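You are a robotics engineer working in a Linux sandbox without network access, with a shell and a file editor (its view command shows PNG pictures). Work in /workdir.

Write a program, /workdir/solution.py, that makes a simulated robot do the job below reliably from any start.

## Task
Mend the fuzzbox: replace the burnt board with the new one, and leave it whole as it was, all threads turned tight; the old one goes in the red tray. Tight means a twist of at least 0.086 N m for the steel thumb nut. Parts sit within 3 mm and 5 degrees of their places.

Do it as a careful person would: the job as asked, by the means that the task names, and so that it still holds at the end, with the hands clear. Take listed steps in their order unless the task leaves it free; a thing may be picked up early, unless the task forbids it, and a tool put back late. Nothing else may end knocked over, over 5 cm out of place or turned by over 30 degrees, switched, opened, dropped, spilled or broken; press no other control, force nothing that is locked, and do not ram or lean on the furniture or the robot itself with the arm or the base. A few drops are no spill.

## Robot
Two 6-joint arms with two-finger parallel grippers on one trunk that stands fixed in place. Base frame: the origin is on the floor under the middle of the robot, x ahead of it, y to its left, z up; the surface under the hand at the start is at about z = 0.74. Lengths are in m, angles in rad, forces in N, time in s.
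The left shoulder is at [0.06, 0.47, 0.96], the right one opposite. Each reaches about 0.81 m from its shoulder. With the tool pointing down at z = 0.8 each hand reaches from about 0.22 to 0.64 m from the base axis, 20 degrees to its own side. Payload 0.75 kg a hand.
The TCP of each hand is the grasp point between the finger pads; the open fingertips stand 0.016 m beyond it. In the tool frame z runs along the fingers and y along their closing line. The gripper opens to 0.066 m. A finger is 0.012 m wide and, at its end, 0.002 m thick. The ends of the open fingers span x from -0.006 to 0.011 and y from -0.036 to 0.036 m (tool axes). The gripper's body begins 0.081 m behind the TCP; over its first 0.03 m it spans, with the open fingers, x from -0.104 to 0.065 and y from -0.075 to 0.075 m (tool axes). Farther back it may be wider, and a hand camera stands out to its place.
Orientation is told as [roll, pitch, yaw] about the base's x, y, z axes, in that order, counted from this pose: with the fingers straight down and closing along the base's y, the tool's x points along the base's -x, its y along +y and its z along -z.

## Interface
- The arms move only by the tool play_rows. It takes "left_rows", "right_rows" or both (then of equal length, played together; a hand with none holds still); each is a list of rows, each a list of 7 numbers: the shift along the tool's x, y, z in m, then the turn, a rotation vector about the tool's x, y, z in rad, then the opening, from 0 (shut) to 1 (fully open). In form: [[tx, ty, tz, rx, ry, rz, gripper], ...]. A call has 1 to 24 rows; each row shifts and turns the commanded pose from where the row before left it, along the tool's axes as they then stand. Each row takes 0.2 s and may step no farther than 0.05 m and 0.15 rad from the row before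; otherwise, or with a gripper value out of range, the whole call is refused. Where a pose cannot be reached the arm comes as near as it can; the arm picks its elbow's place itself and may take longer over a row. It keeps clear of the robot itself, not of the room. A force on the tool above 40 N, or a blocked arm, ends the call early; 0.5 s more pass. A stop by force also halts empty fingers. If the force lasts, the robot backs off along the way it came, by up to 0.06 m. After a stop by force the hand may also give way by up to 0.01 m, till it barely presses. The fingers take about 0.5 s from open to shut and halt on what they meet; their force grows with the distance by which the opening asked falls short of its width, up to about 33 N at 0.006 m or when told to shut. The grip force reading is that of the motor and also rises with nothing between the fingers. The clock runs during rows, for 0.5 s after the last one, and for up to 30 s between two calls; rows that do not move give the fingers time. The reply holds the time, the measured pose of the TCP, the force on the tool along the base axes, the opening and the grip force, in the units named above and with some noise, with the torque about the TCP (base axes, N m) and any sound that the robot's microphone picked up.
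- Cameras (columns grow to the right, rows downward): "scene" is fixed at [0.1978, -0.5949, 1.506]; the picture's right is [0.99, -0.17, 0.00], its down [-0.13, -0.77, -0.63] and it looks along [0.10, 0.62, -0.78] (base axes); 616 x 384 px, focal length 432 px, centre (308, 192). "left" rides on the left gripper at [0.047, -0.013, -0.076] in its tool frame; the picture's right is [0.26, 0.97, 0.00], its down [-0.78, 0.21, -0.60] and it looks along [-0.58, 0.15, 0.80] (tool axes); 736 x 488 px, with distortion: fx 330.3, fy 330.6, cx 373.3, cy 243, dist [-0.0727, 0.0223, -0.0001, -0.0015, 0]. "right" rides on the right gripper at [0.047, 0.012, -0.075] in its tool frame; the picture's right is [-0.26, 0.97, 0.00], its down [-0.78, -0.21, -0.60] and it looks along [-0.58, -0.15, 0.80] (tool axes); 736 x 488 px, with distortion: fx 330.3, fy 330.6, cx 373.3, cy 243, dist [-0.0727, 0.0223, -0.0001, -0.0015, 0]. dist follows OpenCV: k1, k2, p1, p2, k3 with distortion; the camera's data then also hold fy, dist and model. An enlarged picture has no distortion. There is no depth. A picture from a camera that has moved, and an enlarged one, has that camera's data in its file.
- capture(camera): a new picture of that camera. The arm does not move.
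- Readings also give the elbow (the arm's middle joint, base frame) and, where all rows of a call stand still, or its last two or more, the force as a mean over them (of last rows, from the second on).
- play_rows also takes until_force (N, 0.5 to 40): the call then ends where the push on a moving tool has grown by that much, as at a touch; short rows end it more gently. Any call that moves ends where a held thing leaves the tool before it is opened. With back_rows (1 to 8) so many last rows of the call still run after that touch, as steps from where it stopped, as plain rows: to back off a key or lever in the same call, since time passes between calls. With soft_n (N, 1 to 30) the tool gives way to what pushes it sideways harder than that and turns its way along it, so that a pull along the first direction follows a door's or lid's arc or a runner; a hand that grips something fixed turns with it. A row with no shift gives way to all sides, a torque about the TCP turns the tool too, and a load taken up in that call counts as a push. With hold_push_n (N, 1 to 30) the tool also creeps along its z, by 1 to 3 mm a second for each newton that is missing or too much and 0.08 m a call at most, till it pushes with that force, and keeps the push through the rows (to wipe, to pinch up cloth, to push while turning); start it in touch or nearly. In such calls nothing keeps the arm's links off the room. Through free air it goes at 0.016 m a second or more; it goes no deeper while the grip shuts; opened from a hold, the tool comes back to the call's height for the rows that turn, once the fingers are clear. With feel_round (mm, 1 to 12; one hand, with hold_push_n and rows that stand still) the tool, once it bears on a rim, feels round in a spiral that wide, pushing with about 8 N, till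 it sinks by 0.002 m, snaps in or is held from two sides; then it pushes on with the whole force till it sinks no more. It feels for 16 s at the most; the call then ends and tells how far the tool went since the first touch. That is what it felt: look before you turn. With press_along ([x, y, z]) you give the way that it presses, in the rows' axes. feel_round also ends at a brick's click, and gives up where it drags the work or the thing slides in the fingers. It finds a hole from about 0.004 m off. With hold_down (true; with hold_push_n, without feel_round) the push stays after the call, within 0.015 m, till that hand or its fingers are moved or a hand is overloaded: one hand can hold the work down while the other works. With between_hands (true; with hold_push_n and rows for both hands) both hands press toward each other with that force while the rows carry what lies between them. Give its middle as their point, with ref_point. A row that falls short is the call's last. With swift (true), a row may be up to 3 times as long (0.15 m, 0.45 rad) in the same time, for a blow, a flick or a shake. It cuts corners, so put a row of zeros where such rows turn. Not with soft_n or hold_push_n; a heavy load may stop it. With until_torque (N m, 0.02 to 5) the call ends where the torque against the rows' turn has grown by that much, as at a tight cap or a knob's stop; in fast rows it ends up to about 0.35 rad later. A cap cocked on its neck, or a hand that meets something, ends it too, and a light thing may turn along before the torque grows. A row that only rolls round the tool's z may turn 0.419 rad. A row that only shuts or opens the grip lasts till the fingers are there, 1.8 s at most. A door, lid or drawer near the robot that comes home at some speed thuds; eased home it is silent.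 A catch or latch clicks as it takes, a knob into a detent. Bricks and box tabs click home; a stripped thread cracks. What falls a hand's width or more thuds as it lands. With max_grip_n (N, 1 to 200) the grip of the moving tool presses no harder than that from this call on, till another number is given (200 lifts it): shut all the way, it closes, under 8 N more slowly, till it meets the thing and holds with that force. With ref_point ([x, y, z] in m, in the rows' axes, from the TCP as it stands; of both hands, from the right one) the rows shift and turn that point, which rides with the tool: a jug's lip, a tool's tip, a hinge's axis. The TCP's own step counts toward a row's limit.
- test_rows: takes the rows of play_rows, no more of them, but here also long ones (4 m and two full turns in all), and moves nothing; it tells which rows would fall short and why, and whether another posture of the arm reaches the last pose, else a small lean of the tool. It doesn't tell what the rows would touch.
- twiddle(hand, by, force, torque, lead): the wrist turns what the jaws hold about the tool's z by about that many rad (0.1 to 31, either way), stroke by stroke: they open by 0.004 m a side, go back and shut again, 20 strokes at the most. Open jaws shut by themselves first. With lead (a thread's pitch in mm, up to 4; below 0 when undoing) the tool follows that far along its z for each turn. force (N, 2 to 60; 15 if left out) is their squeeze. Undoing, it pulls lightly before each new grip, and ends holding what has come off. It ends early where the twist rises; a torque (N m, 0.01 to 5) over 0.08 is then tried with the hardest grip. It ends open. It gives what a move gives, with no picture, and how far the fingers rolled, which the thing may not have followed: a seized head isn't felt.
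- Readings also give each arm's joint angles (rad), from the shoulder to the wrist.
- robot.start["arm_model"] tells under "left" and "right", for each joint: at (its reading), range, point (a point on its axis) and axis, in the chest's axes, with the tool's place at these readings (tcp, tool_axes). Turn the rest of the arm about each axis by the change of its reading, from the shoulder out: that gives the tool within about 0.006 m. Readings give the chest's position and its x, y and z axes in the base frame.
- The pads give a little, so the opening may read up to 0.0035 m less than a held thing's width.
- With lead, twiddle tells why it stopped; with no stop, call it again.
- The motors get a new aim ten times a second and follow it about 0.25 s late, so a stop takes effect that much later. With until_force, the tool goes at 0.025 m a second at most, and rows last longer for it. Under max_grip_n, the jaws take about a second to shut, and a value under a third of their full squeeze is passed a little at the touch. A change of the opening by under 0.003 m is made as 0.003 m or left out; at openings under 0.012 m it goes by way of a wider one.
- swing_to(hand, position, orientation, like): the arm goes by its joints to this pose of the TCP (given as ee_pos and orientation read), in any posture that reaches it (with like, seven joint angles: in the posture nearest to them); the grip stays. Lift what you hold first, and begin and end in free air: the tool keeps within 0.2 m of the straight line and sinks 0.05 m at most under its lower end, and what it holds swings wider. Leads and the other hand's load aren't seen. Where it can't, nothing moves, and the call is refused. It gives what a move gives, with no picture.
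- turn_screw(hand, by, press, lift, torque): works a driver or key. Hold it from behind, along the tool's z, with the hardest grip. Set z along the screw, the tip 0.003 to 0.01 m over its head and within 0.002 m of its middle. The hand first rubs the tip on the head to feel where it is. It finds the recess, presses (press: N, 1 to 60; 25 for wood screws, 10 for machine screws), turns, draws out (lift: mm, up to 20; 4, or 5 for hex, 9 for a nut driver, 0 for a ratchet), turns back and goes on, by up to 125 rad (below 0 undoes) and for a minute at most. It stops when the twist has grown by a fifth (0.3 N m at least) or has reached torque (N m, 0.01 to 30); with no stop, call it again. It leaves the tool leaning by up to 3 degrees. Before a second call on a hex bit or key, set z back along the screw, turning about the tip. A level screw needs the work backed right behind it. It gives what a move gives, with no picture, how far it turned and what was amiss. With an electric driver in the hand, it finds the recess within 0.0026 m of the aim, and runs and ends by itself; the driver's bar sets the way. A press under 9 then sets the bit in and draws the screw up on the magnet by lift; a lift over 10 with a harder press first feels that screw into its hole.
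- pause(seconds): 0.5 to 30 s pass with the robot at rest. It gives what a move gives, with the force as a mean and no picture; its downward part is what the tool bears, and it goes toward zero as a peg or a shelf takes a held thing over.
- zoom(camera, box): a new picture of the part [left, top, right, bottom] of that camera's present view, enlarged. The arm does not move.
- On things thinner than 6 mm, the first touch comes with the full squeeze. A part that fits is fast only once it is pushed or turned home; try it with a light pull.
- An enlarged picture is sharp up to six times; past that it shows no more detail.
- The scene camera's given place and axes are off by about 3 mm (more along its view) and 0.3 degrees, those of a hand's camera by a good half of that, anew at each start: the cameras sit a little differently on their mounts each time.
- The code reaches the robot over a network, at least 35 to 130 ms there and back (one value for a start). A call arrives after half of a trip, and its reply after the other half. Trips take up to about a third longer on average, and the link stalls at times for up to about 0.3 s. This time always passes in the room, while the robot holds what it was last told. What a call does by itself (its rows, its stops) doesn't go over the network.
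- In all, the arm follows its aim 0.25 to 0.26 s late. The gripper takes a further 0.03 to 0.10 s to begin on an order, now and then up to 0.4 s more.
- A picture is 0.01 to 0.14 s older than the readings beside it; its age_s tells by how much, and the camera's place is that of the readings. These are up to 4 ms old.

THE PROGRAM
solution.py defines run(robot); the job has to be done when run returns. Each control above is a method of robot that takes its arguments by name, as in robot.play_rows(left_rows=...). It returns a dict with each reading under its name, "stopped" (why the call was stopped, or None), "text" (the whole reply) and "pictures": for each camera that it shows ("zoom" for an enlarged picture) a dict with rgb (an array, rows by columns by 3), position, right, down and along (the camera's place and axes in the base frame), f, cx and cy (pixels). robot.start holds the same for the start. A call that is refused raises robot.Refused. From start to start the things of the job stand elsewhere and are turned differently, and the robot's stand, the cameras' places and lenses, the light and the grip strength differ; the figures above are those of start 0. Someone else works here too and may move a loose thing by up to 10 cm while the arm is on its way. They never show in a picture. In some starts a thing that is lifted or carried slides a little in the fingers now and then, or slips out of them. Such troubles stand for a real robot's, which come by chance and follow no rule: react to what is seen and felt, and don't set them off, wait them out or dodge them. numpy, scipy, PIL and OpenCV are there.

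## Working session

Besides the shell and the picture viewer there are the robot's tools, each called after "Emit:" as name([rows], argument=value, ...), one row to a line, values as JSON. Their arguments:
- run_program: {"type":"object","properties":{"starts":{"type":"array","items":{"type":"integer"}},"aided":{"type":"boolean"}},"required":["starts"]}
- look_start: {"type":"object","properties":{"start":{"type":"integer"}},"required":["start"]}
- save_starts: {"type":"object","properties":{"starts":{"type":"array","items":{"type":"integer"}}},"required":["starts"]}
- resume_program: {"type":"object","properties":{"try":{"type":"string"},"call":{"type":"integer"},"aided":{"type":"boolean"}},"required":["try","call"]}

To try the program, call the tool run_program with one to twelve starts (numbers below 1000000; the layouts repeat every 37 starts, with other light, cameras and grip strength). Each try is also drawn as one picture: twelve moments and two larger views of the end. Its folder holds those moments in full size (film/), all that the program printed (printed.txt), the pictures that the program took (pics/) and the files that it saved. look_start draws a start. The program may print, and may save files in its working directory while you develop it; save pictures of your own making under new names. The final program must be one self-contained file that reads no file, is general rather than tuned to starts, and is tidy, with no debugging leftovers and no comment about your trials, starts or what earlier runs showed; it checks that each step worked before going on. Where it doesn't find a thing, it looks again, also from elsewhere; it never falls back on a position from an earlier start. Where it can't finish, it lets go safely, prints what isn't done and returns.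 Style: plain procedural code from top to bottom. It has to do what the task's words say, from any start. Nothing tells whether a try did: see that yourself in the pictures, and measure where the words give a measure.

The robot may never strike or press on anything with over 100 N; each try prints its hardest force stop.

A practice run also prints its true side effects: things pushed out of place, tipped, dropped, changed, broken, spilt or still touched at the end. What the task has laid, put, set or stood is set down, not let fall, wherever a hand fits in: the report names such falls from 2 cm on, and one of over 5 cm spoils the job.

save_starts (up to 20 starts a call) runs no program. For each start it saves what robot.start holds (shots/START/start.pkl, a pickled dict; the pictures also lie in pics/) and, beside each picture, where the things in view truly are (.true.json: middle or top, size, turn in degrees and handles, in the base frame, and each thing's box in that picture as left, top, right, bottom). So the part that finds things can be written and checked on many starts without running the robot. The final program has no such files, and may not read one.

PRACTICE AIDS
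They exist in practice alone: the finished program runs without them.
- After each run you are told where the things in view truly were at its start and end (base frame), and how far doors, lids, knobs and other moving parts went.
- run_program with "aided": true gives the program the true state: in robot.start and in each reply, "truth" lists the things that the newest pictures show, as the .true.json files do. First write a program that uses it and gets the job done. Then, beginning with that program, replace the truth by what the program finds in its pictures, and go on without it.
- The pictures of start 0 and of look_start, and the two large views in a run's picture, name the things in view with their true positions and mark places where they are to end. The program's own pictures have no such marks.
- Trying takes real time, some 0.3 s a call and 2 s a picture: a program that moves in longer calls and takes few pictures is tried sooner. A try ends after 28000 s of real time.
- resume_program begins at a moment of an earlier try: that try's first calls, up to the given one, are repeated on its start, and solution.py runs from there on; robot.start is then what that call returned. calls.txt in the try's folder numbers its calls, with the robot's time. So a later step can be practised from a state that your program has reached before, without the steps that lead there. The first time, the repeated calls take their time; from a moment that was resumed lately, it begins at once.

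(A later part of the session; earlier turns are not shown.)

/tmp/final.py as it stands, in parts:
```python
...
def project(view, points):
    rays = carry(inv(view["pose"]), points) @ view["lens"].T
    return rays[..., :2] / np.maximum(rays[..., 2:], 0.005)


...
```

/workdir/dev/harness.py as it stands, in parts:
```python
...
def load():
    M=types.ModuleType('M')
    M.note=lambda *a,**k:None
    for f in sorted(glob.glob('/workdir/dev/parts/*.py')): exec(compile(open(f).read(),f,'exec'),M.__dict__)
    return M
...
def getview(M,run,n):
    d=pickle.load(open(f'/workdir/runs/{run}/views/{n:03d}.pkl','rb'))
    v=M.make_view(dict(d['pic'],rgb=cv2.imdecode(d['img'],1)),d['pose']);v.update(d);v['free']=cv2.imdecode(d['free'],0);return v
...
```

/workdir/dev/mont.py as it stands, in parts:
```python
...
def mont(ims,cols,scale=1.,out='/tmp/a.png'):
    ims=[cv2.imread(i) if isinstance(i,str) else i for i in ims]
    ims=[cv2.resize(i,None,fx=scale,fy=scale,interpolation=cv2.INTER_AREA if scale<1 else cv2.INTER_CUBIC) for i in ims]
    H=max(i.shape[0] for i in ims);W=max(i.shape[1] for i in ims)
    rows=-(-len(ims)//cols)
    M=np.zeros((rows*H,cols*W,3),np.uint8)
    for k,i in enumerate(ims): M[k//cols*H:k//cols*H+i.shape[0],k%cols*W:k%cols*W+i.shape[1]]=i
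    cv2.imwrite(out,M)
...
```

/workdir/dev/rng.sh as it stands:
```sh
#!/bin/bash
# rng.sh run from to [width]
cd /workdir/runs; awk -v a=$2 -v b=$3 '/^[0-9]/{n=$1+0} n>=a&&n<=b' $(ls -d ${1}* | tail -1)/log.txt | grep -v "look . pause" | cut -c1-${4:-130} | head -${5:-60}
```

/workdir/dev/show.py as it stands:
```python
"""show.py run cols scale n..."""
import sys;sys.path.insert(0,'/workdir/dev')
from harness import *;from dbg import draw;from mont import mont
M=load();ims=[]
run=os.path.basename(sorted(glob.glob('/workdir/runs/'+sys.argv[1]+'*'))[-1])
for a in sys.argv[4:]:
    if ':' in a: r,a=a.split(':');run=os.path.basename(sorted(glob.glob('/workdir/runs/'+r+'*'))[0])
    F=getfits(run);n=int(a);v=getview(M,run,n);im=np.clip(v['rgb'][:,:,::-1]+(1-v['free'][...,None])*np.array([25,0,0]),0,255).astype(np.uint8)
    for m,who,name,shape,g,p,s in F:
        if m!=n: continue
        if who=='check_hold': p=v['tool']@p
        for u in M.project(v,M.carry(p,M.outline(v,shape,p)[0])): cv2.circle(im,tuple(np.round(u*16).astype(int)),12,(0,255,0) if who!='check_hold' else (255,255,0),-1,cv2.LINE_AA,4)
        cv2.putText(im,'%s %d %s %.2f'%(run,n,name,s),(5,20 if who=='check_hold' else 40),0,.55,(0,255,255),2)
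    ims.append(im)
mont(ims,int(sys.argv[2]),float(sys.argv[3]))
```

Emit:
run_program(starts=[24,27,28,30,31,33,34,35,36], aided=true)

```text
start 24: the program ran to its end; ended at 3601 s after 1819 calls; force stops 0; side effects: none; picture: runs/039_start24/film.png
truly, at the start (base frame, m): fuzzbox case middle [0.425, 0.023, 0.769], turned -80.0 degrees; fuzzbox cover middle [0.425, 0.023, 0.793], turned -80.0 degrees; new board middle [0.393, 0.258, 0.756], turned -86.0 degrees; steel thumb nut middle [0.401, 0.076, 0.789], turned -80.0 degrees; steel thumb nut middle [0.421, -0.036, 0.789], turned -80.0 degrees; cream pedal knob middle [0.458, 0.053, 0.793], turned -80.0 degrees; cream pedal knob middle [0.467, 0.005, 0.793], turned -80.0 degrees; red tray top [0.414, -0.281, 0.744], turned -94.0 degrees; red tray middle [0.414, -0.281, 0.752], turned -94.0 degrees; blue spares tray middle [0.393, 0.258, 0.746], turned -86.0 degrees; fuzzbox leaflet middle [0.658, 0.019, 0.873], turned -91.0 degrees; yellow patch lead middle [0.691, -0.31, 0.748]; yellow plug middle [0.671, -0.416, 0.751], turned 0.0 degrees
truly, at the end (base frame, m): fuzzbox case middle [0.423, 0.024, 0.769], turned -80.0 degrees; fuzzbox cover middle [0.423, 0.024, 0.793], turned -80.0 degrees; steel thumb nut middle [0.399, 0.078, 0.789], turned 91.0 degrees; steel thumb nut middle [0.419, -0.034, 0.789], turned 67.0 degrees; cream pedal knob middle [0.456, 0.054, 0.793], turned -107.0 degrees; cream pedal knob middle [0.464, 0.007, 0.793], turned -88.0 degrees; burnt board middle [0.415, -0.283, 0.756], turned 176.0 degrees; red tray top [0.414, -0.281, 0.744], turned -94.0 degrees; red tray middle [0.414, -0.281, 0.752], turned -94.0 degrees; blue spares tray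 middle [0.393, 0.258, 0.746], turned -86.0 degrees
Trouble: the right hand was stopped: stopped in row 7 (right hand): the held thing left the tool; the commanded pose is now the measured one
Trouble: the right nut does not get tight
Trouble: the right nut does not get tight
Trouble: the right nut does not get tight
Trouble: the right nut does not get tight
Trouble: the left knob is no longer where it was
Not done: tighten the right nut

start 27: the program ran to its end; ended at 1404 s after 927 calls; force stops 0; side effects: none; picture: runs/039_start27/film.png
truly, at the start (base frame, m): fuzzbox case middle [0.4, -0.058, 0.769], turned -108.0 degrees; fuzzbox cover middle [0.4, -0.058, 0.793], turned -108.0 degrees; new board middle [0.399, 0.27, 0.756], turned -53.0 degrees; steel thumb nut middle [0.404, 0.001, 0.789], turned -108.0 degrees; steel thumb nut middle [0.369, -0.108, 0.789], turned -108.0 degrees; cream pedal knob middle [0.443, -0.047, 0.793], turned -108.0 degrees; cream pedal knob middle [0.428, -0.092, 0.793], turned -108.0 degrees; red tray top [0.43, -0.31, 0.744], turned -76.0 degrees; red tray middle [0.43, -0.31, 0.752], turned -76.0 degrees; blue spares tray middle [0.399, 0.27, 0.746], turned -53.0 degrees; fuzzbox leaflet middle [0.667, -0.003, 0.873], turned -88.0 degrees; yellow patch lead middle [0.691, -0.36, 0.748]
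truly, at the end (base frame, m): fuzzbox case middle [0.397, -0.058, 0.769], turned -107.0 degrees; fuzzbox cover middle [0.398, -0.058, 0.793], turned -107.0 degrees; steel thumb nut middle [0.4, 0.0, 0.789], turned 73.0 degrees; steel thumb nut middle [0.368, -0.109, 0.789], turned 22.0 degrees; cream pedal knob middle [0.441, -0.046, 0.793], turned -115.0 degrees; cream pedal knob middle [0.427, -0.092, 0.793], turned -116.0 degrees; burnt board middle [0.431, -0.31, 0.756], turned -166.0 degrees; red tray top [0.43, -0.31, 0.744], turned -76.0 degrees; red tray middle [0.43, -0.31, 0.752], turned -76.0 degrees; blue spares tray middle [0.399, 0.27, 0.746], turned -53.0 degrees; red plug middle [0.671, 0.436, 0.751], turned 0.0 degrees; yellow plug middle [0.671, -0.466, 0.751], turned 0.0 degrees; yellow patch lead middle [0.691, -0.36, 0.748]; red patch lead middle [0.692, 0.33, 0.748]
The fuzzbox is mended.

start 28: the program ran to its end; ended at 1615 s after 1007 calls; force stops 0; side effects: none; picture: runs/039_start28/film.png
truly, at the start (base frame, m): fuzzbox case middle [0.445, 0.016, 0.769], turned -87.0 degrees; fuzzbox cover middle [0.445, 0.016, 0.793], turned -87.0 degrees; new board middle [0.479, 0.284, 0.756], turned -83.0 degrees; steel thumb nut middle [0.428, 0.073, 0.789], turned -87.0 degrees; steel thumb nut middle [0.434, -0.041, 0.789], turned -87.0 degrees; cream pedal knob middle [0.482, 0.042, 0.793], turned -87.0 degrees; cream pedal knob middle [0.484, -0.006, 0.793], turned -87.0 degrees; red tray top [0.462, -0.274, 0.744], turned -79.0 degrees; blue spares tray middle [0.479, 0.284, 0.746], turned -83.0 degrees; red tray middle [0.462, -0.274, 0.752], turned -79.0 degrees
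truly, at the end (base frame, m): fuzzbox case middle [0.443, 0.018, 0.769], turned -87.0 degrees; fuzzbox cover middle [0.442, 0.018, 0.793], turned -87.0 degrees; steel thumb nut middle [0.426, 0.074, 0.789], turned 103.0 degrees; steel thumb nut middle [0.432, -0.04, 0.789], turned 93.0 degrees; cream pedal knob middle [0.48, 0.044, 0.793], turned -115.0 degrees; cream pedal knob middle [0.482, -0.004, 0.793], turned -96.0 degrees; burnt board middle [0.464, -0.274, 0.756], turned -169.0 degrees; red tray top [0.462, -0.274, 0.744], turned -79.0 degrees; red tray middle [0.462, -0.274, 0.752], turned -79.0 degrees; blue spares tray middle [0.479, 0.284, 0.746], turned -83.0 degrees
Trouble: the cover is no longer where it was
The fuzzbox is mended.

start 30: the program ran to its end; ended at 1473 s after 964 calls; force stops 0; side effects: none; picture: runs/039_start30/film.png
truly, at the start (base frame, m): fuzzbox case middle [0.398, -0.03, 0.769], turned -105.0 degrees; fuzzbox cover middle [0.398, -0.03, 0.793], turned -105.0 degrees; new board middle [0.36, 0.207, 0.756], turned -123.0 degrees; steel thumb nut middle [0.399, 0.029, 0.789], turned -105.0 degrees; steel thumb nut middle [0.37, -0.081, 0.789], turned -105.0 degrees; cream pedal knob middle [0.441, -0.016, 0.793], turned -105.0 degrees; cream pedal knob middle [0.429, -0.063, 0.793], turned -105.0 degrees; red tray top [0.406, -0.286, 0.744], turned -110.0 degrees; red tray middle [0.406, -0.286, 0.752], turned -110.0 degrees; blue spares tray middle [0.36, 0.207, 0.746], turned -123.0 degrees; fuzzbox leaflet middle [0.651, -0.029, 0.873], turned -92.0 degrees
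truly, at the end (base frame, m): fuzzbox case middle [0.389, -0.017, 0.769], turned -99.0 degrees; fuzzbox cover middle [0.389, -0.016, 0.793], turned -99.0 degrees; steel thumb nut middle [0.384, 0.042, 0.789], turned 72.0 degrees; steel thumb nut middle [0.366, -0.071, 0.789], turned 55.0 degrees; cream pedal knob middle [0.45, 0.012, 0.792], turned -39.0 degrees; cream pedal knob middle [0.273, -0.282, 0.748], turned -116.0 degrees; burnt board middle [0.407, -0.287, 0.756], turned -110.0 degrees; red tray top [0.406, -0.286, 0.744], turned -110.0 degrees; red tray middle [0.406, -0.286, 0.752], turned -110.0 degrees; blue spares tray middle [0.359, 0.207, 0.746], turned -123.0 degrees; yellow plug middle [0.671, -0.466, 0.751], turned 0.0 degrees; red patch lead middle [0.692, 0.33, 0.748]
Trouble: INJECTED drop of the left knob at (2, 'lift_off')
Trouble: INJECTED drop of the cover at (6, 'lift_off')
Trouble: INJECTED drop of the new board at (9, 'pick_up')
Trouble: INJECTED drop of the left knob at (15, 'travel/lower_in')
Trouble: the left knob is no longer where it was
Trouble: the left knob is no longer where it was
Trouble: the left knob is no longer where it was
Not done: push the left knob back on
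Not done: push the right knob back on
Not done: put the fuzzbox back in its place

start 31: the program ran to its end; ended at 1873 s after 1356 calls; force stops 0; side effects: none; picture: runs/039_start31/film.png
truly, at the start (base frame, m): fuzzbox case middle [0.402, 0.06, 0.769], turned -109.0 degrees; fuzzbox cover middle [0.402, 0.06, 0.793], turned -109.0 degrees; new board middle [0.373, 0.382, 0.756], turned -72.0 degrees; steel thumb nut middle [0.407, 0.119, 0.789], turned -109.0 degrees; steel thumb nut middle [0.37, 0.011, 0.789], turned -109.0 degrees; cream pedal knob middle [0.445, 0.071, 0.793], turned -109.0 degrees; cream pedal knob middle [0.43, 0.025, 0.793], turned -109.0 degrees; red tray top [0.338, -0.173, 0.744], turned -56.0 degrees; red tray middle [0.338, -0.173, 0.752], turned -56.0 degrees; blue spares tray middle [0.373, 0.382, 0.746], turned -72.0 degrees; fuzzbox leaflet middle [0.639, 0.083, 0.873], turned -87.0 degrees
truly, at the end (base frame, m): fuzzbox case middle [0.39, 0.049, 0.769], turned -103.0 degrees; fuzzbox cover middle [0.543, 0.432, 0.753], turned -91.0 degrees; new board middle [0.376, 0.38, 0.756], turned -71.0 degrees; steel thumb nut middle [0.272, 0.176, 0.746], turned -120.0 degrees; steel thumb nut middle [0.268, -0.296, 0.746], turned 61.0 degrees; cream pedal knob middle [0.331, 0.235, 0.748], turned -89.0 degrees; cream pedal knob middle [0.402, 0.24, 0.748], turned -91.0 degrees; burnt board middle [0.371, 0.054, 0.759], turned -103.0 degrees; red tray top [0.338, -0.173, 0.744], turned -56.0 degrees; blue spares tray middle [0.374, 0.382, 0.746], turned -72.0 degrees; red tray middle [0.338, -0.173, 0.752], turned -56.0 degrees; yellow plug middle [0.671, -0.366, 0.751], turned 0.0 degrees
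Trouble: INJECTED drop of the left nut at (4, 'lift_off')
Trouble: INJECTED drop of the burnt board at (7, 'lift_off')
Trouble: the red tray was not found
Trouble: the red tray was not found
Trouble: the red tray was not found
Trouble: the red tray was not found
Trouble: the new board does not go onto its seat
Trouble: the new board does not go onto its seat
Trouble: the new board does not go onto its seat
Trouble: the new board does not go onto its seat
Not done: put the burnt board in the red tray
Not done: plug in the new board
Not done: put the cover back on
Not done: put the left nut back on
Not done: tighten the left nut
Not done: put the right nut back on
Not done: tighten the right nut
Not done: push the left knob back on
Not done: push the right knob back on
Not done: put the fuzzbox back in its place

start 33: the program ran to its end; ended at 1462 s after 969 calls; force stops 1, the hardest at 40 N; side effects: none; picture: runs/039_start33/film.png
truly, at the start (base frame, m): fuzzbox case middle [0.439, 0.109, 0.769], turned -104.0 degrees; fuzzbox cover middle [0.439, 0.109, 0.793], turned -104.0 degrees; new board middle [0.328, 0.388, 0.756], turned -113.0 degrees; steel thumb nut middle [0.44, 0.168, 0.789], turned -104.0 degrees; steel thumb nut middle [0.412, 0.057, 0.789], turned -104.0 degrees; cream pedal knob middle [0.482, 0.123, 0.793], turned -104.0 degrees; cream pedal knob middle [0.47, 0.077, 0.793], turned -104.0 degrees; red tray top [0.331, -0.177, 0.744], turned -54.0 degrees; blue spares tray middle [0.328, 0.388, 0.746], turned -113.0 degrees; fuzzbox leaflet middle [0.644, 0.131, 0.873], turned -90.0 degrees; red tray middle [0.331, -0.177, 0.752], turned -54.0 degrees; red patch lead middle [0.692, 0.48, 0.748]
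truly, at the end (base frame, m): fuzzbox case middle [0.39, 0.06, 0.769], turned -96.0 degrees; fuzzbox cover middle [0.389, 0.061, 0.793], turned -96.0 degrees; steel thumb nut middle [0.381, 0.118, 0.789], turned 100.0 degrees; steel thumb nut middle [0.296, -0.102, 0.75], turned 151.0 degrees; cream pedal knob middle [0.284, 0.246, 0.748], turned -95.0 degrees; cream pedal knob middle [0.406, 0.032, 0.792], turned -151.0 degrees; burnt board middle [0.346, -0.15, 0.756], turned -149.0 degrees; blue spares tray middle [0.328, 0.388, 0.746], turned -113.0 degrees; red tray middle [0.36, -0.162, 0.752], turned -35.0 degrees; yellow plug middle [0.671, -0.316, 0.751], turned 0.0 degrees; fuzzbox leaflet middle [0.644, 0.131, 0.873], turned -90.0 degrees
Trouble: INJECTED drop of the right knob at (3, 'lift_off')
Trouble: INJECTED drop of the right nut at (5, 'lift_off')
Trouble: INJECTED drop of the cover at (10, 'travel/lower_in')
Trouble: the fingers missed the right nut
Trouble: the right hand was stopped: stopped in row 6 (right hand): the force on the tool passed its limit at 40 N (the readings are from after the stop); the commanded pose is now the measured one
Trouble: INJECTED drop of the right nut at (13, 'pick_up')
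Trouble: the right nut was not found
Not done: put the right nut back on
Not done: tighten the right nut
Not done: push the left knob back on
Not done: push the right knob back on
Not done: put the fuzzbox back in its place

start 34: the program ran to its end; ended at 1483 s after 995 calls; force stops 0; side effects: none; picture: runs/039_start34/film.png
truly, at the start (base frame, m): fuzzbox case middle [0.466, 0.138, 0.769], turned -83.0 degrees; fuzzbox cover middle [0.466, 0.138, 0.793], turned -83.0 degrees; new board middle [0.499, 0.401, 0.756], turned -120.0 degrees; steel thumb nut middle [0.444, 0.193, 0.789], turned -83.0 degrees; steel thumb nut middle [0.459, 0.08, 0.789], turned -83.0 degrees; cream pedal knob middle [0.5, 0.167, 0.793], turned -83.0 degrees; cream pedal knob middle [0.506, 0.119, 0.793], turned -83.0 degrees; red tray top [0.422, -0.173, 0.744], turned -71.0 degrees; red tray middle [0.422, -0.173, 0.752], turned -71.0 degrees; blue spares tray middle [0.499, 0.401, 0.746], turned -120.0 degrees; fuzzbox leaflet middle [0.706, 0.121, 0.873], turned -88.0 degrees
truly, at the end (base frame, m): fuzzbox case middle [0.462, 0.138, 0.769], turned -82.0 degrees; fuzzbox cover middle [0.462, 0.138, 0.793], turned -82.0 degrees; steel thumb nut middle [0.44, 0.193, 0.789], turned 104.0 degrees; steel thumb nut middle [0.455, 0.08, 0.789], turned 101.0 degrees; cream pedal knob middle [0.496, 0.167, 0.793], turned -85.0 degrees; cream pedal knob middle [0.502, 0.12, 0.793], turned -94.0 degrees; blue spares tray middle [0.499, 0.4, 0.746], turned -120.0 degrees; red tray middle [0.422, -0.173, 0.752], turned -71.0 degrees
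Trouble: INJECTED drop of the cover at (6, 'lift_off')
Trouble: INJECTED drop of the burnt board at (8, 'travel/set_down')
Trouble: INJECTED drop of the left nut at (11, 'travel/lower_in')
Trouble: the right knob is no longer where it was
The fuzzbox is mended.

start 35: the program ran to its end; ended at 3762 s after 1915 calls; force stops 0; side effects: none; picture: runs/039_start35/film.png
truly, at the start (base frame, m): fuzzbox case middle [0.326, 0.034, 0.769], turned -82.0 degrees; fuzzbox cover middle [0.326, 0.034, 0.793], turned -82.0 degrees; new board middle [0.343, 0.34, 0.756], turned -63.0 degrees; steel thumb nut middle [0.304, 0.088, 0.789], turned -82.0 degrees; steel thumb nut middle [0.32, -0.024, 0.789], turned -82.0 degrees; cream pedal knob middle [0.36, 0.063, 0.793], turned -82.0 degrees; cream pedal knob middle [0.367, 0.016, 0.793], turned -82.0 degrees; red tray top [0.383, -0.304, 0.744], turned -75.0 degrees; red tray middle [0.383, -0.304, 0.752], turned -75.0 degrees; fuzzbox leaflet middle [0.607, 0.043, 0.873], turned -97.0 degrees; blue spares tray middle [0.343, 0.34, 0.746], turned -63.0 degrees
truly, at the end (base frame, m): fuzzbox case middle [0.322, 0.036, 0.769], turned -84.0 degrees; fuzzbox cover middle [0.323, 0.035, 0.793], turned -84.0 degrees; steel thumb nut middle [0.302, 0.091, 0.789], turned 79.0 degrees; steel thumb nut middle [0.313, -0.023, 0.789], turned -7.0 degrees; cream pedal knob middle [0.357, 0.063, 0.793], turned -87.0 degrees; cream pedal knob middle [0.362, 0.016, 0.793], turned -87.0 degrees; burnt board middle [0.385, -0.306, 0.756], turned -165.0 degrees; red tray top [0.383, -0.304, 0.744], turned -75.0 degrees; blue spares tray middle [0.343, 0.34, 0.746], turned -63.0 degrees; red tray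 middle [0.383, -0.304, 0.752], turned -75.0 degrees; red plug middle [0.621, 0.486, 0.751], turned 0.0 degrees; red patch lead middle [0.642, 0.38, 0.748]; yellow patch lead middle [0.641, -0.31, 0.748]; red plug middle [0.661, 0.486, 0.751], turned 0.0 degrees
Trouble: INJECTED drop of the left knob at (2, 'travel/set_down')
Trouble: INJECTED drop of the burnt board at (7, 'lift_off')
Trouble: INJECTED drop of the new board at (9, 'travel/lower_in')
Trouble: INJECTED drop of the right nut at (13, 'travel/lower_in')
Trouble: the right nut does not get tight
Trouble: the right nut does not get tight
Trouble: the right nut does not get tight
Trouble: the right nut does not get tight
Not done: tighten the right nut

start 36: the program ran to its end; ended at 1313 s after 900 calls; force stops 0; side effects: none; picture: runs/039_start36/film.png
truly, at the start (base frame, m): fuzzbox case middle [0.462, 0.112, 0.769], turned -102.0 degrees; fuzzbox cover middle [0.462, 0.112, 0.793], turned -102.0 degrees; new board middle [0.454, 0.445, 0.756], turned -105.0 degrees; steel thumb nut middle [0.46, 0.17, 0.789], turned -102.0 degrees; steel thumb nut middle [0.436, 0.059, 0.789], turned -102.0 degrees; cream pedal knob middle [0.504, 0.127, 0.793], turned -102.0 degrees; cream pedal knob middle [0.494, 0.08, 0.793], turned -102.0 degrees; red tray top [0.434, -0.161, 0.744], turned -111.0 degrees; red tray middle [0.434, -0.161, 0.752], turned -111.0 degrees; blue spares tray middle [0.454, 0.445, 0.746], turned -105.0 degrees; fuzzbox leaflet middle [0.716, 0.145, 0.873], turned -96.0 degrees
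truly, at the end (base frame, m): fuzzbox case middle [0.396, 0.055, 0.769], turned -93.0 degrees; fuzzbox cover middle [0.396, 0.054, 0.793], turned -93.0 degrees; steel thumb nut middle [0.385, 0.113, 0.789], turned 69.0 degrees; steel thumb nut middle [0.303, -0.078, 0.75], turned 5.0 degrees; cream pedal knob middle [0.466, 0.25, 0.748], turned -78.0 degrees; cream pedal knob middle [0.324, 0.379, 0.748], turned -78.0 degrees; burnt board middle [0.435, -0.162, 0.756], turned -111.0 degrees; red tray top [0.434, -0.161, 0.744], turned -111.0 degrees; blue spares tray middle [0.454, 0.445, 0.746], turned -105.0 degrees; red tray middle [0.434, -0.161, 0.752], turned -111.0 degrees
Trouble: INJECTED drop of the left nut at (4, 'travel/set_down')
Trouble: INJECTED drop of the right nut at (5, 'lift_off')
Trouble: INJECTED drop of the cover at (6, 'travel/set_down')
Trouble: the right nut was not found
Trouble: the right nut was not found
Trouble: the right nut was not found
Trouble: the right nut was not found
Not done: put the right nut back on
Not done: tighten the right nut
Not done: push the left knob back on
Not done: push the right knob back on
Not done: put the fuzzbox back in its place
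```

```bash
cd /workdir/dev; awk '/===== 13/{p=1} p' ../runs/039_start24/log.txt | grep -v 'see \|look . pause\|wind_back\|reach_for' | cut -c1-135 | head -75
```

```text
===== 13 put_on the right nut
764 1145s look_from r [356.2 -42.1 831.5] F [1 2 3] Tz -0.1 w 65.8/0
767 1150s look_from r [329.2 -20.5 822.1] F [1 0 4] Tz 0.06 w 65.8/0
770 1154s look_from r [330.3 -55.3 953.5] F [ -9 -12  -3] Tz -0.11 w 65.8/0
773 1158s look_from r [272.8 -72.3 835.3] F [0 0 2] Tz -0.1 w 65.8/0
776 1161s look_from r [297.1 -57.8 799.2] F [-1  1  4] Tz -0.09 w 65.8/0
783 1168s grasp r [296.6 -57.9 758.8] F [-2 -4  4] Tz 0.02 w 20.6/32
   truth steel thumb nut [0.294, -0.062, 0.764] 140.0 179
784 1169s pick_up r [294.9 -61.2 776.2] F [ 0  0 -6] Tz 0.05 w 20.6/32
785 1172s sight_seat r [392.8  -5.6 849.8] F [ 0 -1  3] Tz 0.11 w 20.3/33
  fit 787 check_hold sup 0.48 d [0.6 0.3 0.5 0.  0.1 0. ]
  fit 787 sight_seat sup 0.45 d [-0.5  0.2 -0.  -0.  -0.  -0. ]
788 1175s lower_in r [380.8 -22.6 835.5] F [0 1 3] Tz -0.02 w 20.3/33
789 1176s lower_in r [379.  -21.8 826.6] F [0 1 2] Tz 0.02 w 20.3/33
790 1178s lower_in r [379.1 -21.6 821.6] F [1 1 2] Tz 0.0 w 20.3/33
791 1178s lower_in r [380.3 -22.6 818.1] F [0 1 3] Tz 0.08 w 20.3/33
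aim the right nut [ 0.5 -0.6 11.7 -3.  -6.4 -2.2] [0. 0. 0.]
792 1182s lower_in r [379.1 -22.  804.3] F [-1  0  2] Tz -0.07 w 20.3/33
   over seat -2.1 [-0.7 -0.  -2.2 -3.8  4.8 -4.7]
793 1182s let_go r [378.7 -22.4 804.3] F [-2 -3  0] Tz 0.04 w 20.3/33
794 1183s let_go r [378.7 -22.3 805.1] F [-5 -6  0] Tz 0.05 w 34.2/0
795 1185s withdraw r [378.3 -22.1 838.5] F [ 2  3 -5] Tz 0.07 w 34.2/0
===== 14 tighten the right nut
796 1186s look_from r [361.2   3.5 852.2] F [-5 -8  1] Tz 0.11 w 66.0/0
799 1190s look_from r [381.6 -25.  848.2] F [-2 -2  3] Tz 0.05 w 66.0/0
   wind [ 0.3 -1.   0.9  1.6  2.2 -0.6] 4.6
819 1215s screw r until_torque=0.08 [377.2 -26.2 807. ] F [0 1 5] Tz 0.13 w 19.3/33
   wind [ 0.5 -0.1  1.4 -0.6 -3.4 -0.5] 3.9
829 1231s screw r until_torque=0.08 [377.7 -24.8 806.7] F [-1 -2  3] Tz 0.12 w 19.3/33
   wind [ 0.2  0.3 -0.7  1.4 -1.9  3.8] 3.2
841 1250s screw r until_torque=0.08 [376.2 -27.3 805.1] F [0 0 4] Tz 0.16 w 19.3/33
   wind [ 0.5 -0.5 -0.5 -1.8  2.5  1.1] 2.5
850 1266s screw r until_torque=0.08 [377.5 -26.6 805.3] F [1 2 5] Tz 0.13 w 19.3/33
   wind [ 0.9  0.3  0.2  2.5 -1.6 -0.2] 1.8
859 1282s screw r until_torque=0.08 [377.9 -26.9 805.2] F [-3 -4  2] Tz 0.1 w 19.3/33
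   wind [-0.4  0.2 -0.3 -3.4  1.1  2.8] 1.1
868 1303s screw r until_torque=0.08 [377.4 -31.4 803.6] F [2 3 5] Tz 0.17 w 19.3/33
869 1304s screw r [378.1 -32.2 803.4] F [-2 -1  4] Tz -0.14 w 19.3/33
870 1313s screw r until_torque=0.08 [376.5 -30.5 803.7] F [5 7 6] Tz 0.13 w 19.3/34
871 1314s screw r [376.6 -30.9 803.7] F [-1 -1  2] Tz -0.1 w 19.3/33
   truth fuzzbox case [0.394, 0.026, 0.769] -93.0 0
   truth new board [0.374, 0.027, 0.759] -93.0 0
872 1324s screw r until_torque=0.08 [376.8 -29.8 803.6] F [-2 -2  3] Tz 0.14 w 19.3/33
873 1325s screw r [377.6 -30.1 803.6] F [3 6 4] Tz -0.07 w 19.3/33
   wind [-0.1 -0.1 -0.2 -3.8  2.6 -3.5] 0.4
882 1345s screw r until_torque=0.08 [378.1 -33.3 803.9] F [ 0 -1  5] Tz 0.16 w 19.3/33
883 1346s screw r [378.3 -33.5 803.8] F [3 4 5] Tz -0.13 w 19.3/33
884 1354s screw r until_torque=0.08 [375.3 -31.1 803.9] F [2 3 4] Tz 0.13 w 19.3/34
885 1355s screw r [375.7 -31.6 803.8] F [-1  0  5] Tz -0.12 w 19.3/33
886 1365s screw r until_torque=0.08 [377.1 -30.  803.4] F [5 7 4] Tz 0.1 w 19.3/33
887 1365s screw r [377.  -30.5 803.3] F [1 2 4] Tz -0.1 w 19.3/32
   wind [-0.7 -0.2  0.2 -2.5  0.2 -3.4] -0.2
896 1385s screw r until_torque=0.08 [376.5 -33.5 803.6] F [-2 -2  3] Tz 0.13 w 19.5/33
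897 1386s screw r [376.4 -33.3 803.3] F [-3 -3  3] Tz -0.07 w 19.3/33
898 1396s screw r until_torque=0.08 [375.4 -32.  803.2] F [3 3 4] Tz 0.12 w 19.3/33
899 1396s screw r [375.9 -32.5 802.9] F [3 5 6] Tz -0.14 w 19.3/34
900 1406s screw r until_torque=0.08 [375.9 -32.1 803.1] F [-2 -3  2] Tz 0.1 w 19.3/33
901 1406s screw r [376.2 -32.1 803. ] F [1 2 2] Tz -0.1 w 19.3/33
   wind [-0.6  0.4 -0.8  1.8  0.6 -5.1] -0.9
910 1425s screw r until_torque=0.08 [375.8 -33.5 802.9] F [1 1 3] Tz 0.14 w 19.3/33
911 1426s screw r [376.6 -34.3 802.8] F [4 5 5] Tz -0.16 w 19.3/33
912 1436s screw r until_torque=0.08 [374.9 -33.  802.9] F [ 0 -1  5] Tz 0.06 w 19.3/33
913 1437s screw r [375.3 -32.8 802.8] F [0 1 5] Tz -0.13 w 19.3/33
914 1446s screw r until_torque=0.08 [375.8 -32.1 803. ] F [4 4 4] Tz 0.14 w 19.3/33
915 1447s screw r [376.3 -32.5 803.1] F [-3 -2  2] Tz -0.13 w 19.3/33
   wind [-0.   0.4  0.1  4.2  3.2 -4.3] -1.6
927 1469s screw r until_torque=0.08 [377.4 -35.2 803.7] F [-1 -3  6] Tz 0.21 w 19.3/33
928 1470s screw r [377.6 -35.  803.6] F [1 2 6] Tz -0.16 w 19.3/34
929 1480s screw r until_torque=0.08 [374.  -32.3 803.3] F [2 3 6] Tz 0.11 w 19.3/33
930 1480s screw r [374.1 -32.6 803.2] F [-1  1  8] Tz -0.13 w 19.3/33
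931 1489s screw r until_torque=0.08 [376.2 -31.  803.2] F [-3 -3  2] Tz 0.15 w 19.3/33
932 1490s screw r [376.6 -31.3 803. ] F [4 6 6] Tz -0.1 w 19.3/33
   wind [ 0.7  0.5  0.3  2.5 -1.8 -2.7] -2.3
944 1509s screw r until_torque=0.08 [376.7 -35.6 804. ] F [-5 -9  4] Tz 0.15 w 19.3/33
945 1510s screw r [377.5 -36.2 804.3] F [-2 -2  5] Tz -0.1 w 19.3/33
```

```bash
cd /workdir/dev; awk '/===== 13/{p=1} p' ../runs/039_start35/log.txt | grep -v 'see.*fuzzbox\|look . pause\|wind_back\|reach_for' | cut -c1-135 | head -60 | tail -52
```

```text
897 1332s pick_up r [ 305.7 -156.8  778. ] F [-1 -1 -5] Tz 0.08 w 21.0/29
898 1335s sight_seat r [345.3   1.5 848.2] F [ -5 -10   2] Tz -0.03 w 21.0/29
  fit 900 check_hold sup 0.76 d [ 0.6 -0.  -0.3  0.  -0.3  0. ]
  fit 900 sight_seat sup 0.59 d [-0.7 -0.8 -0.   0.  -0.  -0. ]
901 1338s lower_in r [335.3 -10.4 837. ] F [1 1 3] Tz 0.04 w 21.0/29
902 1339s lower_in r [335.1 -11.5 836. ] F [ 0 -1  3] Tz 0.07 w 25.9/0
903 1340s lower_in r [334.1 -11.9 834.1] F [-3 -5  0] Tz 0.01 w 0.0/22
TROUBLE put_on INJECTED drop of the right nut at (13, 'travel/lower_in')
904 1341s empty_hands r [334.  -11.9 834. ] F [-3 -4  2] Tz 0.03 w 0.0/23
905 1342s let_go r [334.  -12.1 834.4] F [-5 -8 -1] Tz -0.04 w 0.0/23
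906 1343s let_go r [334.3 -11.8 834.9] F [-5 -6 -1] Tz -0.03 w 14.0/0
907 1345s withdraw r [334.7 -10.8 869.3] F [ 0  0 -4] Tz 0.06 w 14.0/0
908 1347s swing r swing_to [ 292.4 -369.9  976.9] F [7 3 2] Tz -0.09 w 14.0/0
909 1351s look_from r [312.7 -21.6 854.9] F [ 0 -2  2] Tz -0.12 w 65.8/0
  see 911 glimpse right nut sup 0.10 at [353.4 -16.6 783.1] d [ 3.5  2.   0.1 -0.   0.   0. ]
  see 911 glimpse right nut sup 0.17 at [367.3 -11.5 783. ] d [17.4  7.2 -0.   0.  -0.   0. ]
912 1355s look_from r [294.4  -8.2 850.2] F [1 1 3] Tz 0.07 w 65.8/0
  see 914 glimpse right nut sup 0.10 at [350.3 -18.7 783. ] d [ 0.3 -0.1  0.  -0.   0.  -0. ]
  see 914 glimpse right nut sup 0.15 at [366.6 -10.6 782.9] d [16.7  8.  -0.1 -0.  -0.   0. ]
915 1359s look_from r [282.5 -41.  997.8] F [ -8 -14  -4] Tz -0.1 w 65.8/0
  see 917 scan right nut sup 0.79 at [376.2   0.1 783.4] d [26.3 18.7  0.4  0.  -0.  -0. ]
918 1363s look_from r [337.5  -8.9 856.6] F [2 3 3] Tz -0.05 w 65.8/0
  see 920 glimpse right nut sup 0.73 at [374.9  -0.4 783.3] d [-1.3 -0.4  0.3  0.  -0.  -0. ]
  see 920 glimpse right nut sup 0.73 at [374.9  -0.4 783.3] d [-1.3 -0.4  0.3  0.  -0.  -0. ]
921 1366s look_from r [358.2   6.3 845. ] F [1 1 3] Tz -0.04 w 65.8/0
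  see 923 glimpse right nut sup 0.70 at [375.2  -0.5 783.5] d [ 0.4 -0.2  0.2  0.  -0.  -0. ]
  see 923 glimpse right nut sup 0.70 at [375.2  -0.5 783.5] d [ 0.4 -0.2  0.2  0.  -0.  -0. ]
928 1372s grasp r [361.2   5.9 804.8] F [-5 -6  1] Tz 0.02 w 21.0/30
929 1373s empty_hands r [361.2   5.9 804.8] F [-4 -7  2] Tz 0.0 w 21.0/29
930 1375s empty_hands r [360.6   4.1 831.6] F [ 1  1 -5] Tz 0.12 w 21.0/29
931 1378s set_down r [ 307.7 -153.5  795.8] F [1 0 3] Tz 0.03 w 21.0/29
  fit 933 check_hold sup 0.50 d [0.6 0.3 0.4 0.  0.1 0. ]
934 1381s set_down r [ 308.1 -153.5  779.3] F [2 1 3] Tz 0.13 w 21.0/29
935 1382s set_down r [ 307.3 -154.8  765.5] F [-1 -1  3] Tz 0.08 w 21.0/29
936 1384s set_down r [ 306.2 -154.4  759.8] F [-5 -9 10] Tz 0.07 w 21.0/29
down the right nut [-1.1 -0.2  0.4 -6.3  3.5 22.2]
937 1385s let_go r [ 305.7 -154.   760. ] F [-1 -2 -1] Tz -0.06 w 21.0/29
938 1386s let_go r [ 306.1 -154.2  760. ] F [-1 -1  0] Tz 0.03 w 35.0/0
939 1388s withdraw r [ 305.4 -154.   796. ] F [ 0 -2 -5] Tz 0.06 w 35.0/0
940 1389s rest r [ 302.7 -153.3  886.2] F [ 0  0 -5] Tz -0.1 w 35.0/0
941 1391s swing r swing_to [ 290.3 -370.3  973.4] F [6 4 1] Tz 0.01 w 35.0/0
942 1394s look_from r [ 273.5 -162.6  834.2] F [1 1 3] Tz 0.03 w 65.8/0
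  see 944 glimpse right nut sup 0.78 at [ 316.4 -160.   739.8] d [ 0.3  1.1  0.3  0.  -0.  -0. ]
  see 944 glimpse right nut sup 0.78 at [ 316.4 -160.   739.8] d [ 0.3  1.1  0.3  0.  -0.  -0. ]
945 1398s look_from r [ 305.7 -156.   799.9] F [1 2 3] Tz 0.04 w 65.8/0
  see 947 glimpse right nut sup 0.72 at [ 316.5 -160.5  740.1] d [ 0.  -0.5  0.3  0.  -0.  -0. ]
  see 947 glimpse right nut sup 0.72 at [ 316.5 -160.5  740.1] d [ 0.  -0.5  0.3  0.  -0.  -0. ]
952 1405s grasp r [ 305.9 -154.6  759.6] F [0 1 4] Tz 0.06 w 21.0/29
953 1407s pick_up r [ 304.9 -155.   779.1] F [ 1  2 -4] Tz 0.05 w 21.0/29
954 1410s sight_seat r [344.9   3.8 848.7] F [-6 -9  0] Tz -0.06 w 21.0/29
  fit 956 check_hold sup 0.50 d [0.5 0.3 0.4 0.  0.1 0. ]
  fit 956 sight_seat sup 0.64 d [-0.9  0.4 -0.   0.  -0.  -0. ]
```

```bash
cd /workdir/dev; n=$(grep -m1 "left the tool" ../runs/039_start24/log.txt | cut -d' ' -f1); ./rng.sh 039_start24 $((n-4)) $((n)) 150 24; for r in 24 30 31 33 34 35 36; do echo "# $r"; awk '/^[0-9]/{n=$1} /truth/&&$NF>20{print n,$0} /INJECTED/{print n,$3,$6,$7,$8,$10,$11}' ../runs/039_start$r/log.txt | cut -c1-90 | head -14; done
```

```text
440 631s screw r [380.3 -29.5 806.9] F [0 2 2] Tz -0.06 w 19.3/33
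441 633s comes_off r [380.  -29.9 817.2] F [ 2  2 -4] Tz 0.05 w 19.3/33
  fit 443 check_hold sup 0.74 d [ 0.6 -0.1 -0.1 -0.  -0.1 -0. ]
  fit 443 comes_off sup 0.81 d [-0.4  0.  -0.2  0.4  0.  -0.2]
free? 11.443708184292522 10.796304596335847
   truth steel thumb nut [0.295, -0.058, 0.746] 141.0 180
444 637s lift_off r [380.5 -29.6 829.1] F [1 3 0] Tz -0.01 w 0.0/26 stopped in row 7 (right hand): the held thing left the tool; the commanded pose is
TROUBLE take_off_nut the right hand was stopped: stopped in row 7 (right hand): the held thing left the tool; the commanded pose is now the measured o
# 24
442    truth steel thumb nut [0.295, -0.058, 0.746] 141.0 180
783    truth steel thumb nut [0.294, -0.062, 0.764] 140.0 179
# 30
111 INJECTED the left knob (2, 'lift_off')
451 INJECTED the cover at 'lift_off') 
546 INJECTED the new board (9, 'pick_up')
926 INJECTED the left knob (15, 'travel/lower_in')
# 31
333 INJECTED the left nut (4, 'lift_off')
563 INJECTED the burnt board (7, 'lift_off')
# 33
216 INJECTED the right knob (3, 'lift_off')
477    truth steel thumb nut [0.324, -0.072, 0.749] 151.0 37
479 INJECTED the right nut (5, 'lift_off')
532    truth cream pedal knob [0.441, 0.207, 0.768] -163.0 90
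534    truth cream pedal knob [0.443, 0.207, 0.758] -163.0 90
535    truth cream pedal knob [0.444, 0.206, 0.752] -162.0 90
676 INJECTED the cover at 'travel/lower_in') 
697    truth cream pedal knob [0.434, 0.202, 0.771] -173.0 90
699    truth cream pedal knob [0.433, 0.203, 0.757] -173.0 90
901    truth red tray [0.338, -0.171, 0.772] -55.0 22
936    truth steel thumb nut [0.309, -0.109, 0.75] 139.0 90
937    truth steel thumb nut [0.296, -0.102, 0.75] 151.0 90
938 INJECTED the right nut (13, 'pick_up')
# 34
482 INJECTED the cover at 'lift_off') 
545 INJECTED the burnt board (8, 'travel/set_down')
648 INJECTED the left nut (11, 'travel/lower_in')
# 35
178 INJECTED the left knob (2, 'travel/set_down')
510 INJECTED the burnt board (7, 'lift_off')
618 INJECTED the new board (9, 'travel/lower_in')
903 INJECTED the right nut (13, 'travel/lower_in')
# 36
337 INJECTED the left nut (4, 'travel/set_down')
453    truth steel thumb nut [0.303, -0.078, 0.75] 5.0 90
455 INJECTED the right nut (5, 'lift_off')
509 INJECTED the cover at 'travel/set_down') 
```

```bash
cd /workdir/dev; cat > crop.py <<'E'
"""crop.py run:n:x,y,z ... -> /tmp/a.png crops round a world point"""
import sys;sys.path.insert(0,'/workdir/dev')
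from harness import *;from mont import mont
M=load()
def crops(run,place,lo=0,hi=9999,k=3,maxd=0.2):
    run=os.path.basename(sorted(glob.glob('/workdir/runs/'+run+'*'))[-1]);c=[]
    for f in glob.glob(f'/workdir/runs/{run}/views/*.pkl'):
        n=int(os.path.basename(f)[:-4])
        if not lo<=n<=hi: continue
        d=pickle.load(open(f,'rb'));u=M.project(d,np.array(place));dist=np.linalg.norm(d['pose'][:3,3]-place)
        if 50<u[0]<686 and 50<u[1]<438 and cv2.imdecode(d['free'],0)[int(u[1]),int(u[0])]: c.append((dist,n,u))
    out=[]
    for dist,n,u in sorted(c,key=lambda t:t[0])[:k]:
        v=getview(M,run,n);r=int(9/dist);im=cv2.getRectSubPix(v['rgb'],(2*r,2*r),tuple(map(float,u)))[:,:,::-1]
        im=cv2.resize(im,(240,240),interpolation=cv2.INTER_CUBIC).clip(0,255).astype(np.uint8)
        cv2.putText(im,'%s %d %.2f'%(run[-7:],n,dist),(3,14),0,.45,(0,255,255),1);out.append(im)
    return out
E
cat > /tmp/t.py <<'E'
import sys;sys.path.insert(0,'/workdir/dev')
from crop import *
ims=crops('039_start24',[.299,-.061,.746],445,782)+crops('039_start35',[.375,0,.789],905,927)+crops('039_start35',[.316,-.16,.746],500,895)+crops('039_start36',[.307,-.08,.75],456,900)+crops('039_start33',[.41,.03,.79],700,999)+crops('039_start30',[.454,.01,.79],927,999)+crops('039_start30',[.277,-.284,.748],200,999)+crops('039_start33',[.44,.2,.752],536,670)
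mont(ims,6,1)
E
python3 /tmp/t.py
```

```text
(no output)
```

View /tmp/a.png

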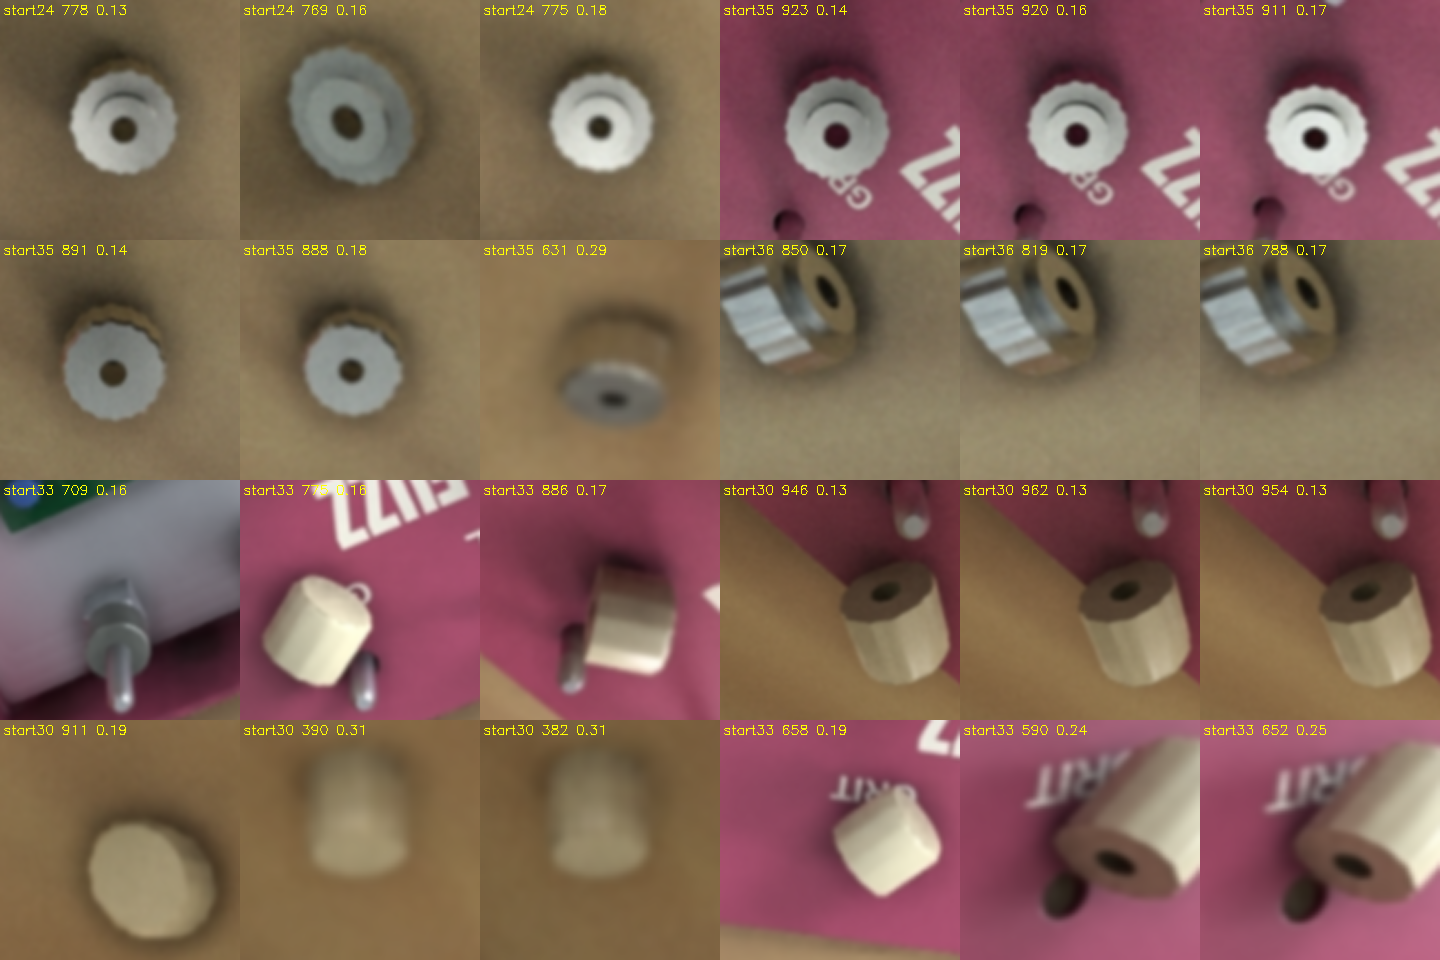

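```bash
cd /workdir/dev; ./rng.sh 039_start31 563 650 125 400 | grep -v "^[0-9]" | head -40; echo; ./rng.sh 039_start35 510 545 125 400 | grep -v "^[0-9]" | head -12;  ./rng.sh 039_start35 618 650 125 400 | grep -v "^[0-9]" | head -10; python3 show.py 039_start31 2 1 $(./rng.sh 039_start31 563 650 125 400 | grep "see.*burnt" | awk '{print $2}' | uniq | head -4)
```

```text
TROUBLE take_out_board INJECTED drop of the burnt board at (7, 'lift_off')
  see 576 glimpse burnt board sup 0.75 at [375.6  51.2 748.1] d [-1.3 -2.2  1.  -0.2 -0.1  0.3]
  see 576 glimpse burnt board sup 0.80 at [373.9  48.7 750.7] d [-2.9 -4.7  3.6  4.   1.6  1.7]
  see 579 glimpse burnt board sup 0.92 at [375.7  51.7 748.1] d [ 0.1  0.4  0.  -0.5  0.2 -0. ]
spot the burnt board -inf None
  fit 598 check_hold sup 0.77 d [ 0.4  0.  -0.   0.   0.3 -0.1]
   truth burnt board [0.364, 0.043, 0.767] -103.0 1
down the burnt board [ 1.2  1.   6.7  4.5 -1.   1.5]
===== 8 put_in_tray the burnt board
  see 609 glimpse burnt board sup 0.49 at [376.8  51.4 742.2] d [-0.1 -1.5  2.2  0.  -0.   0.3]
  see 609 glimpse burnt board sup 0.50 at [376.7  51.3 742.5] d [-0.2 -1.6  2.5  0.  -0.   0.3]
  see 612 glimpse burnt board sup 0.90 at [377.   53.2 746.6] d [ 0.1  0.3  6.6 -0.  -0.1  0.1]
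  see 615 glimpse red tray sup 0.81 at [ 349.4 -167.7  740. ] d [-0.6  0.5 -0.4 -0.1 -0.2 -0.3]
  see 618 glimpse burnt board sup 0.77 at [376.6  52.6 747.4] d [-0.4 -0.6  0.8  0.   0.  -0. ]
  see 618 glimpse burnt board sup 0.67 at [376.   50.  747.3] d [-1.  -3.2  0.6  0.  -0.  -0. ]
  see 621 glimpse burnt board sup 0.93 at [376.8  53.3 746.9] d [ 0.2  0.7 -0.4 -0.1  0.  -0. ]
   truth fuzzbox case [0.382, 0.037, 0.772] -103.0 1
  see 630 glimpse red tray sup 0.00 at [ 349.4 -167.7  740. ] d [ 0.  0.  0.  0. -0. -0.]
  see 630 glimpse red tray sup 0.01 at [ 359.4 -181.8  740. ] d [ 10.1 -14.1   0.   -0.    0.    0.1]
  see 633 glimpse red tray sup 0.02 at [ 349.5 -167.6  739.9] d [ 0.1  0.1 -0.1 -0.  -0.  -0.1]
  see 633 glimpse red tray sup 0.04 at [ 367.6 -169.6  739.9] d [18.2 -1.9 -0.1  0.   0.  -7.7]
  see 636 scan red tray sup 0.31 at [ 472.6 -150.4  741. ] d [123.2  17.3   1.1  -0.2   0.3  87.3]
  see 639 scan red tray sup 0.00 at [ 295.4 -191.7  740. ] d [-54. -24.   0.   0.   0. 160.]
  see 642 scan red tray sup 0.70 at [ 327.9 -209.5  736.3] d [-21.5 -41.8  -3.7  -0.1  -3.5  96.7]
  see 645 glimpse red tray sup 0.01 at [ 328.6 -208.7  739.5] d [ 0.7  0.8 -0.4  0.  -0.  -0.2]
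  see 645 glimpse red tray sup 0.02 at [ 344.5 -217.   739.7] d [16.7 -7.5 -0.2 -0.  -0.   3.8]
  see 648 glimpse red tray sup 0.00 at [ 327.9 -209.5  740. ] d [ 0.  0.  0.  0.  0. -0.]
  see 648 glimpse red tray sup 0.04 at [ 345.2 -192.2  740.3] d [17.3 17.2  0.4 -0.   0.   8.4]
  see 651 scan red tray sup 0.77 at [ 149.5 -218.8  740.9] d [-119.8   28.9    0.9    0.3    1.2   61.5]

TROUBLE take_out_board INJECTED drop of the burnt board at (7, 'lift_off')
  see 523 glimpse burnt board sup 0.83 at [350.6  39.7 748.8] d [-0.9 -2.1  0.8 -0.3 -0.3 -0. ]
  see 526 glimpse burnt board sup 0.93 at [350.5  39.9 748.8] d [ 0.   0.   0.  -0.2 -0.3  0.1]
spot the burnt board 0.014729220755801041 [ 0.296 -0.416  0.74 ]
  fit 545 check_hold sup 0.92 d [ 0.2  0.   0.8 -0.  -0.1  0.1]
   truth burnt board [0.292, -0.416, 0.772] -61.0 1
TROUBLE plug_in INJECTED drop of the new board at (9, 'travel/lower_in')
  see 628 glimpse new board sup 0.93 at [350.8  39.3 754.1] d [-0.4  0.4  6.   0.3  0.6 -0.3]
  see 631 glimpse new board sup 0.98 at [350.7  38.9 754.2] d [-0.3 -0.2  0.2  0.4  0.3 -0. ]
  fit 641 check_hold sup 0.89 d [ 0.6  0.1 -0.7  0.1 -0.2  0.3]
down the new board [ 0.9 -1.7  0.2 -4.5 -3.7  3.6]
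```

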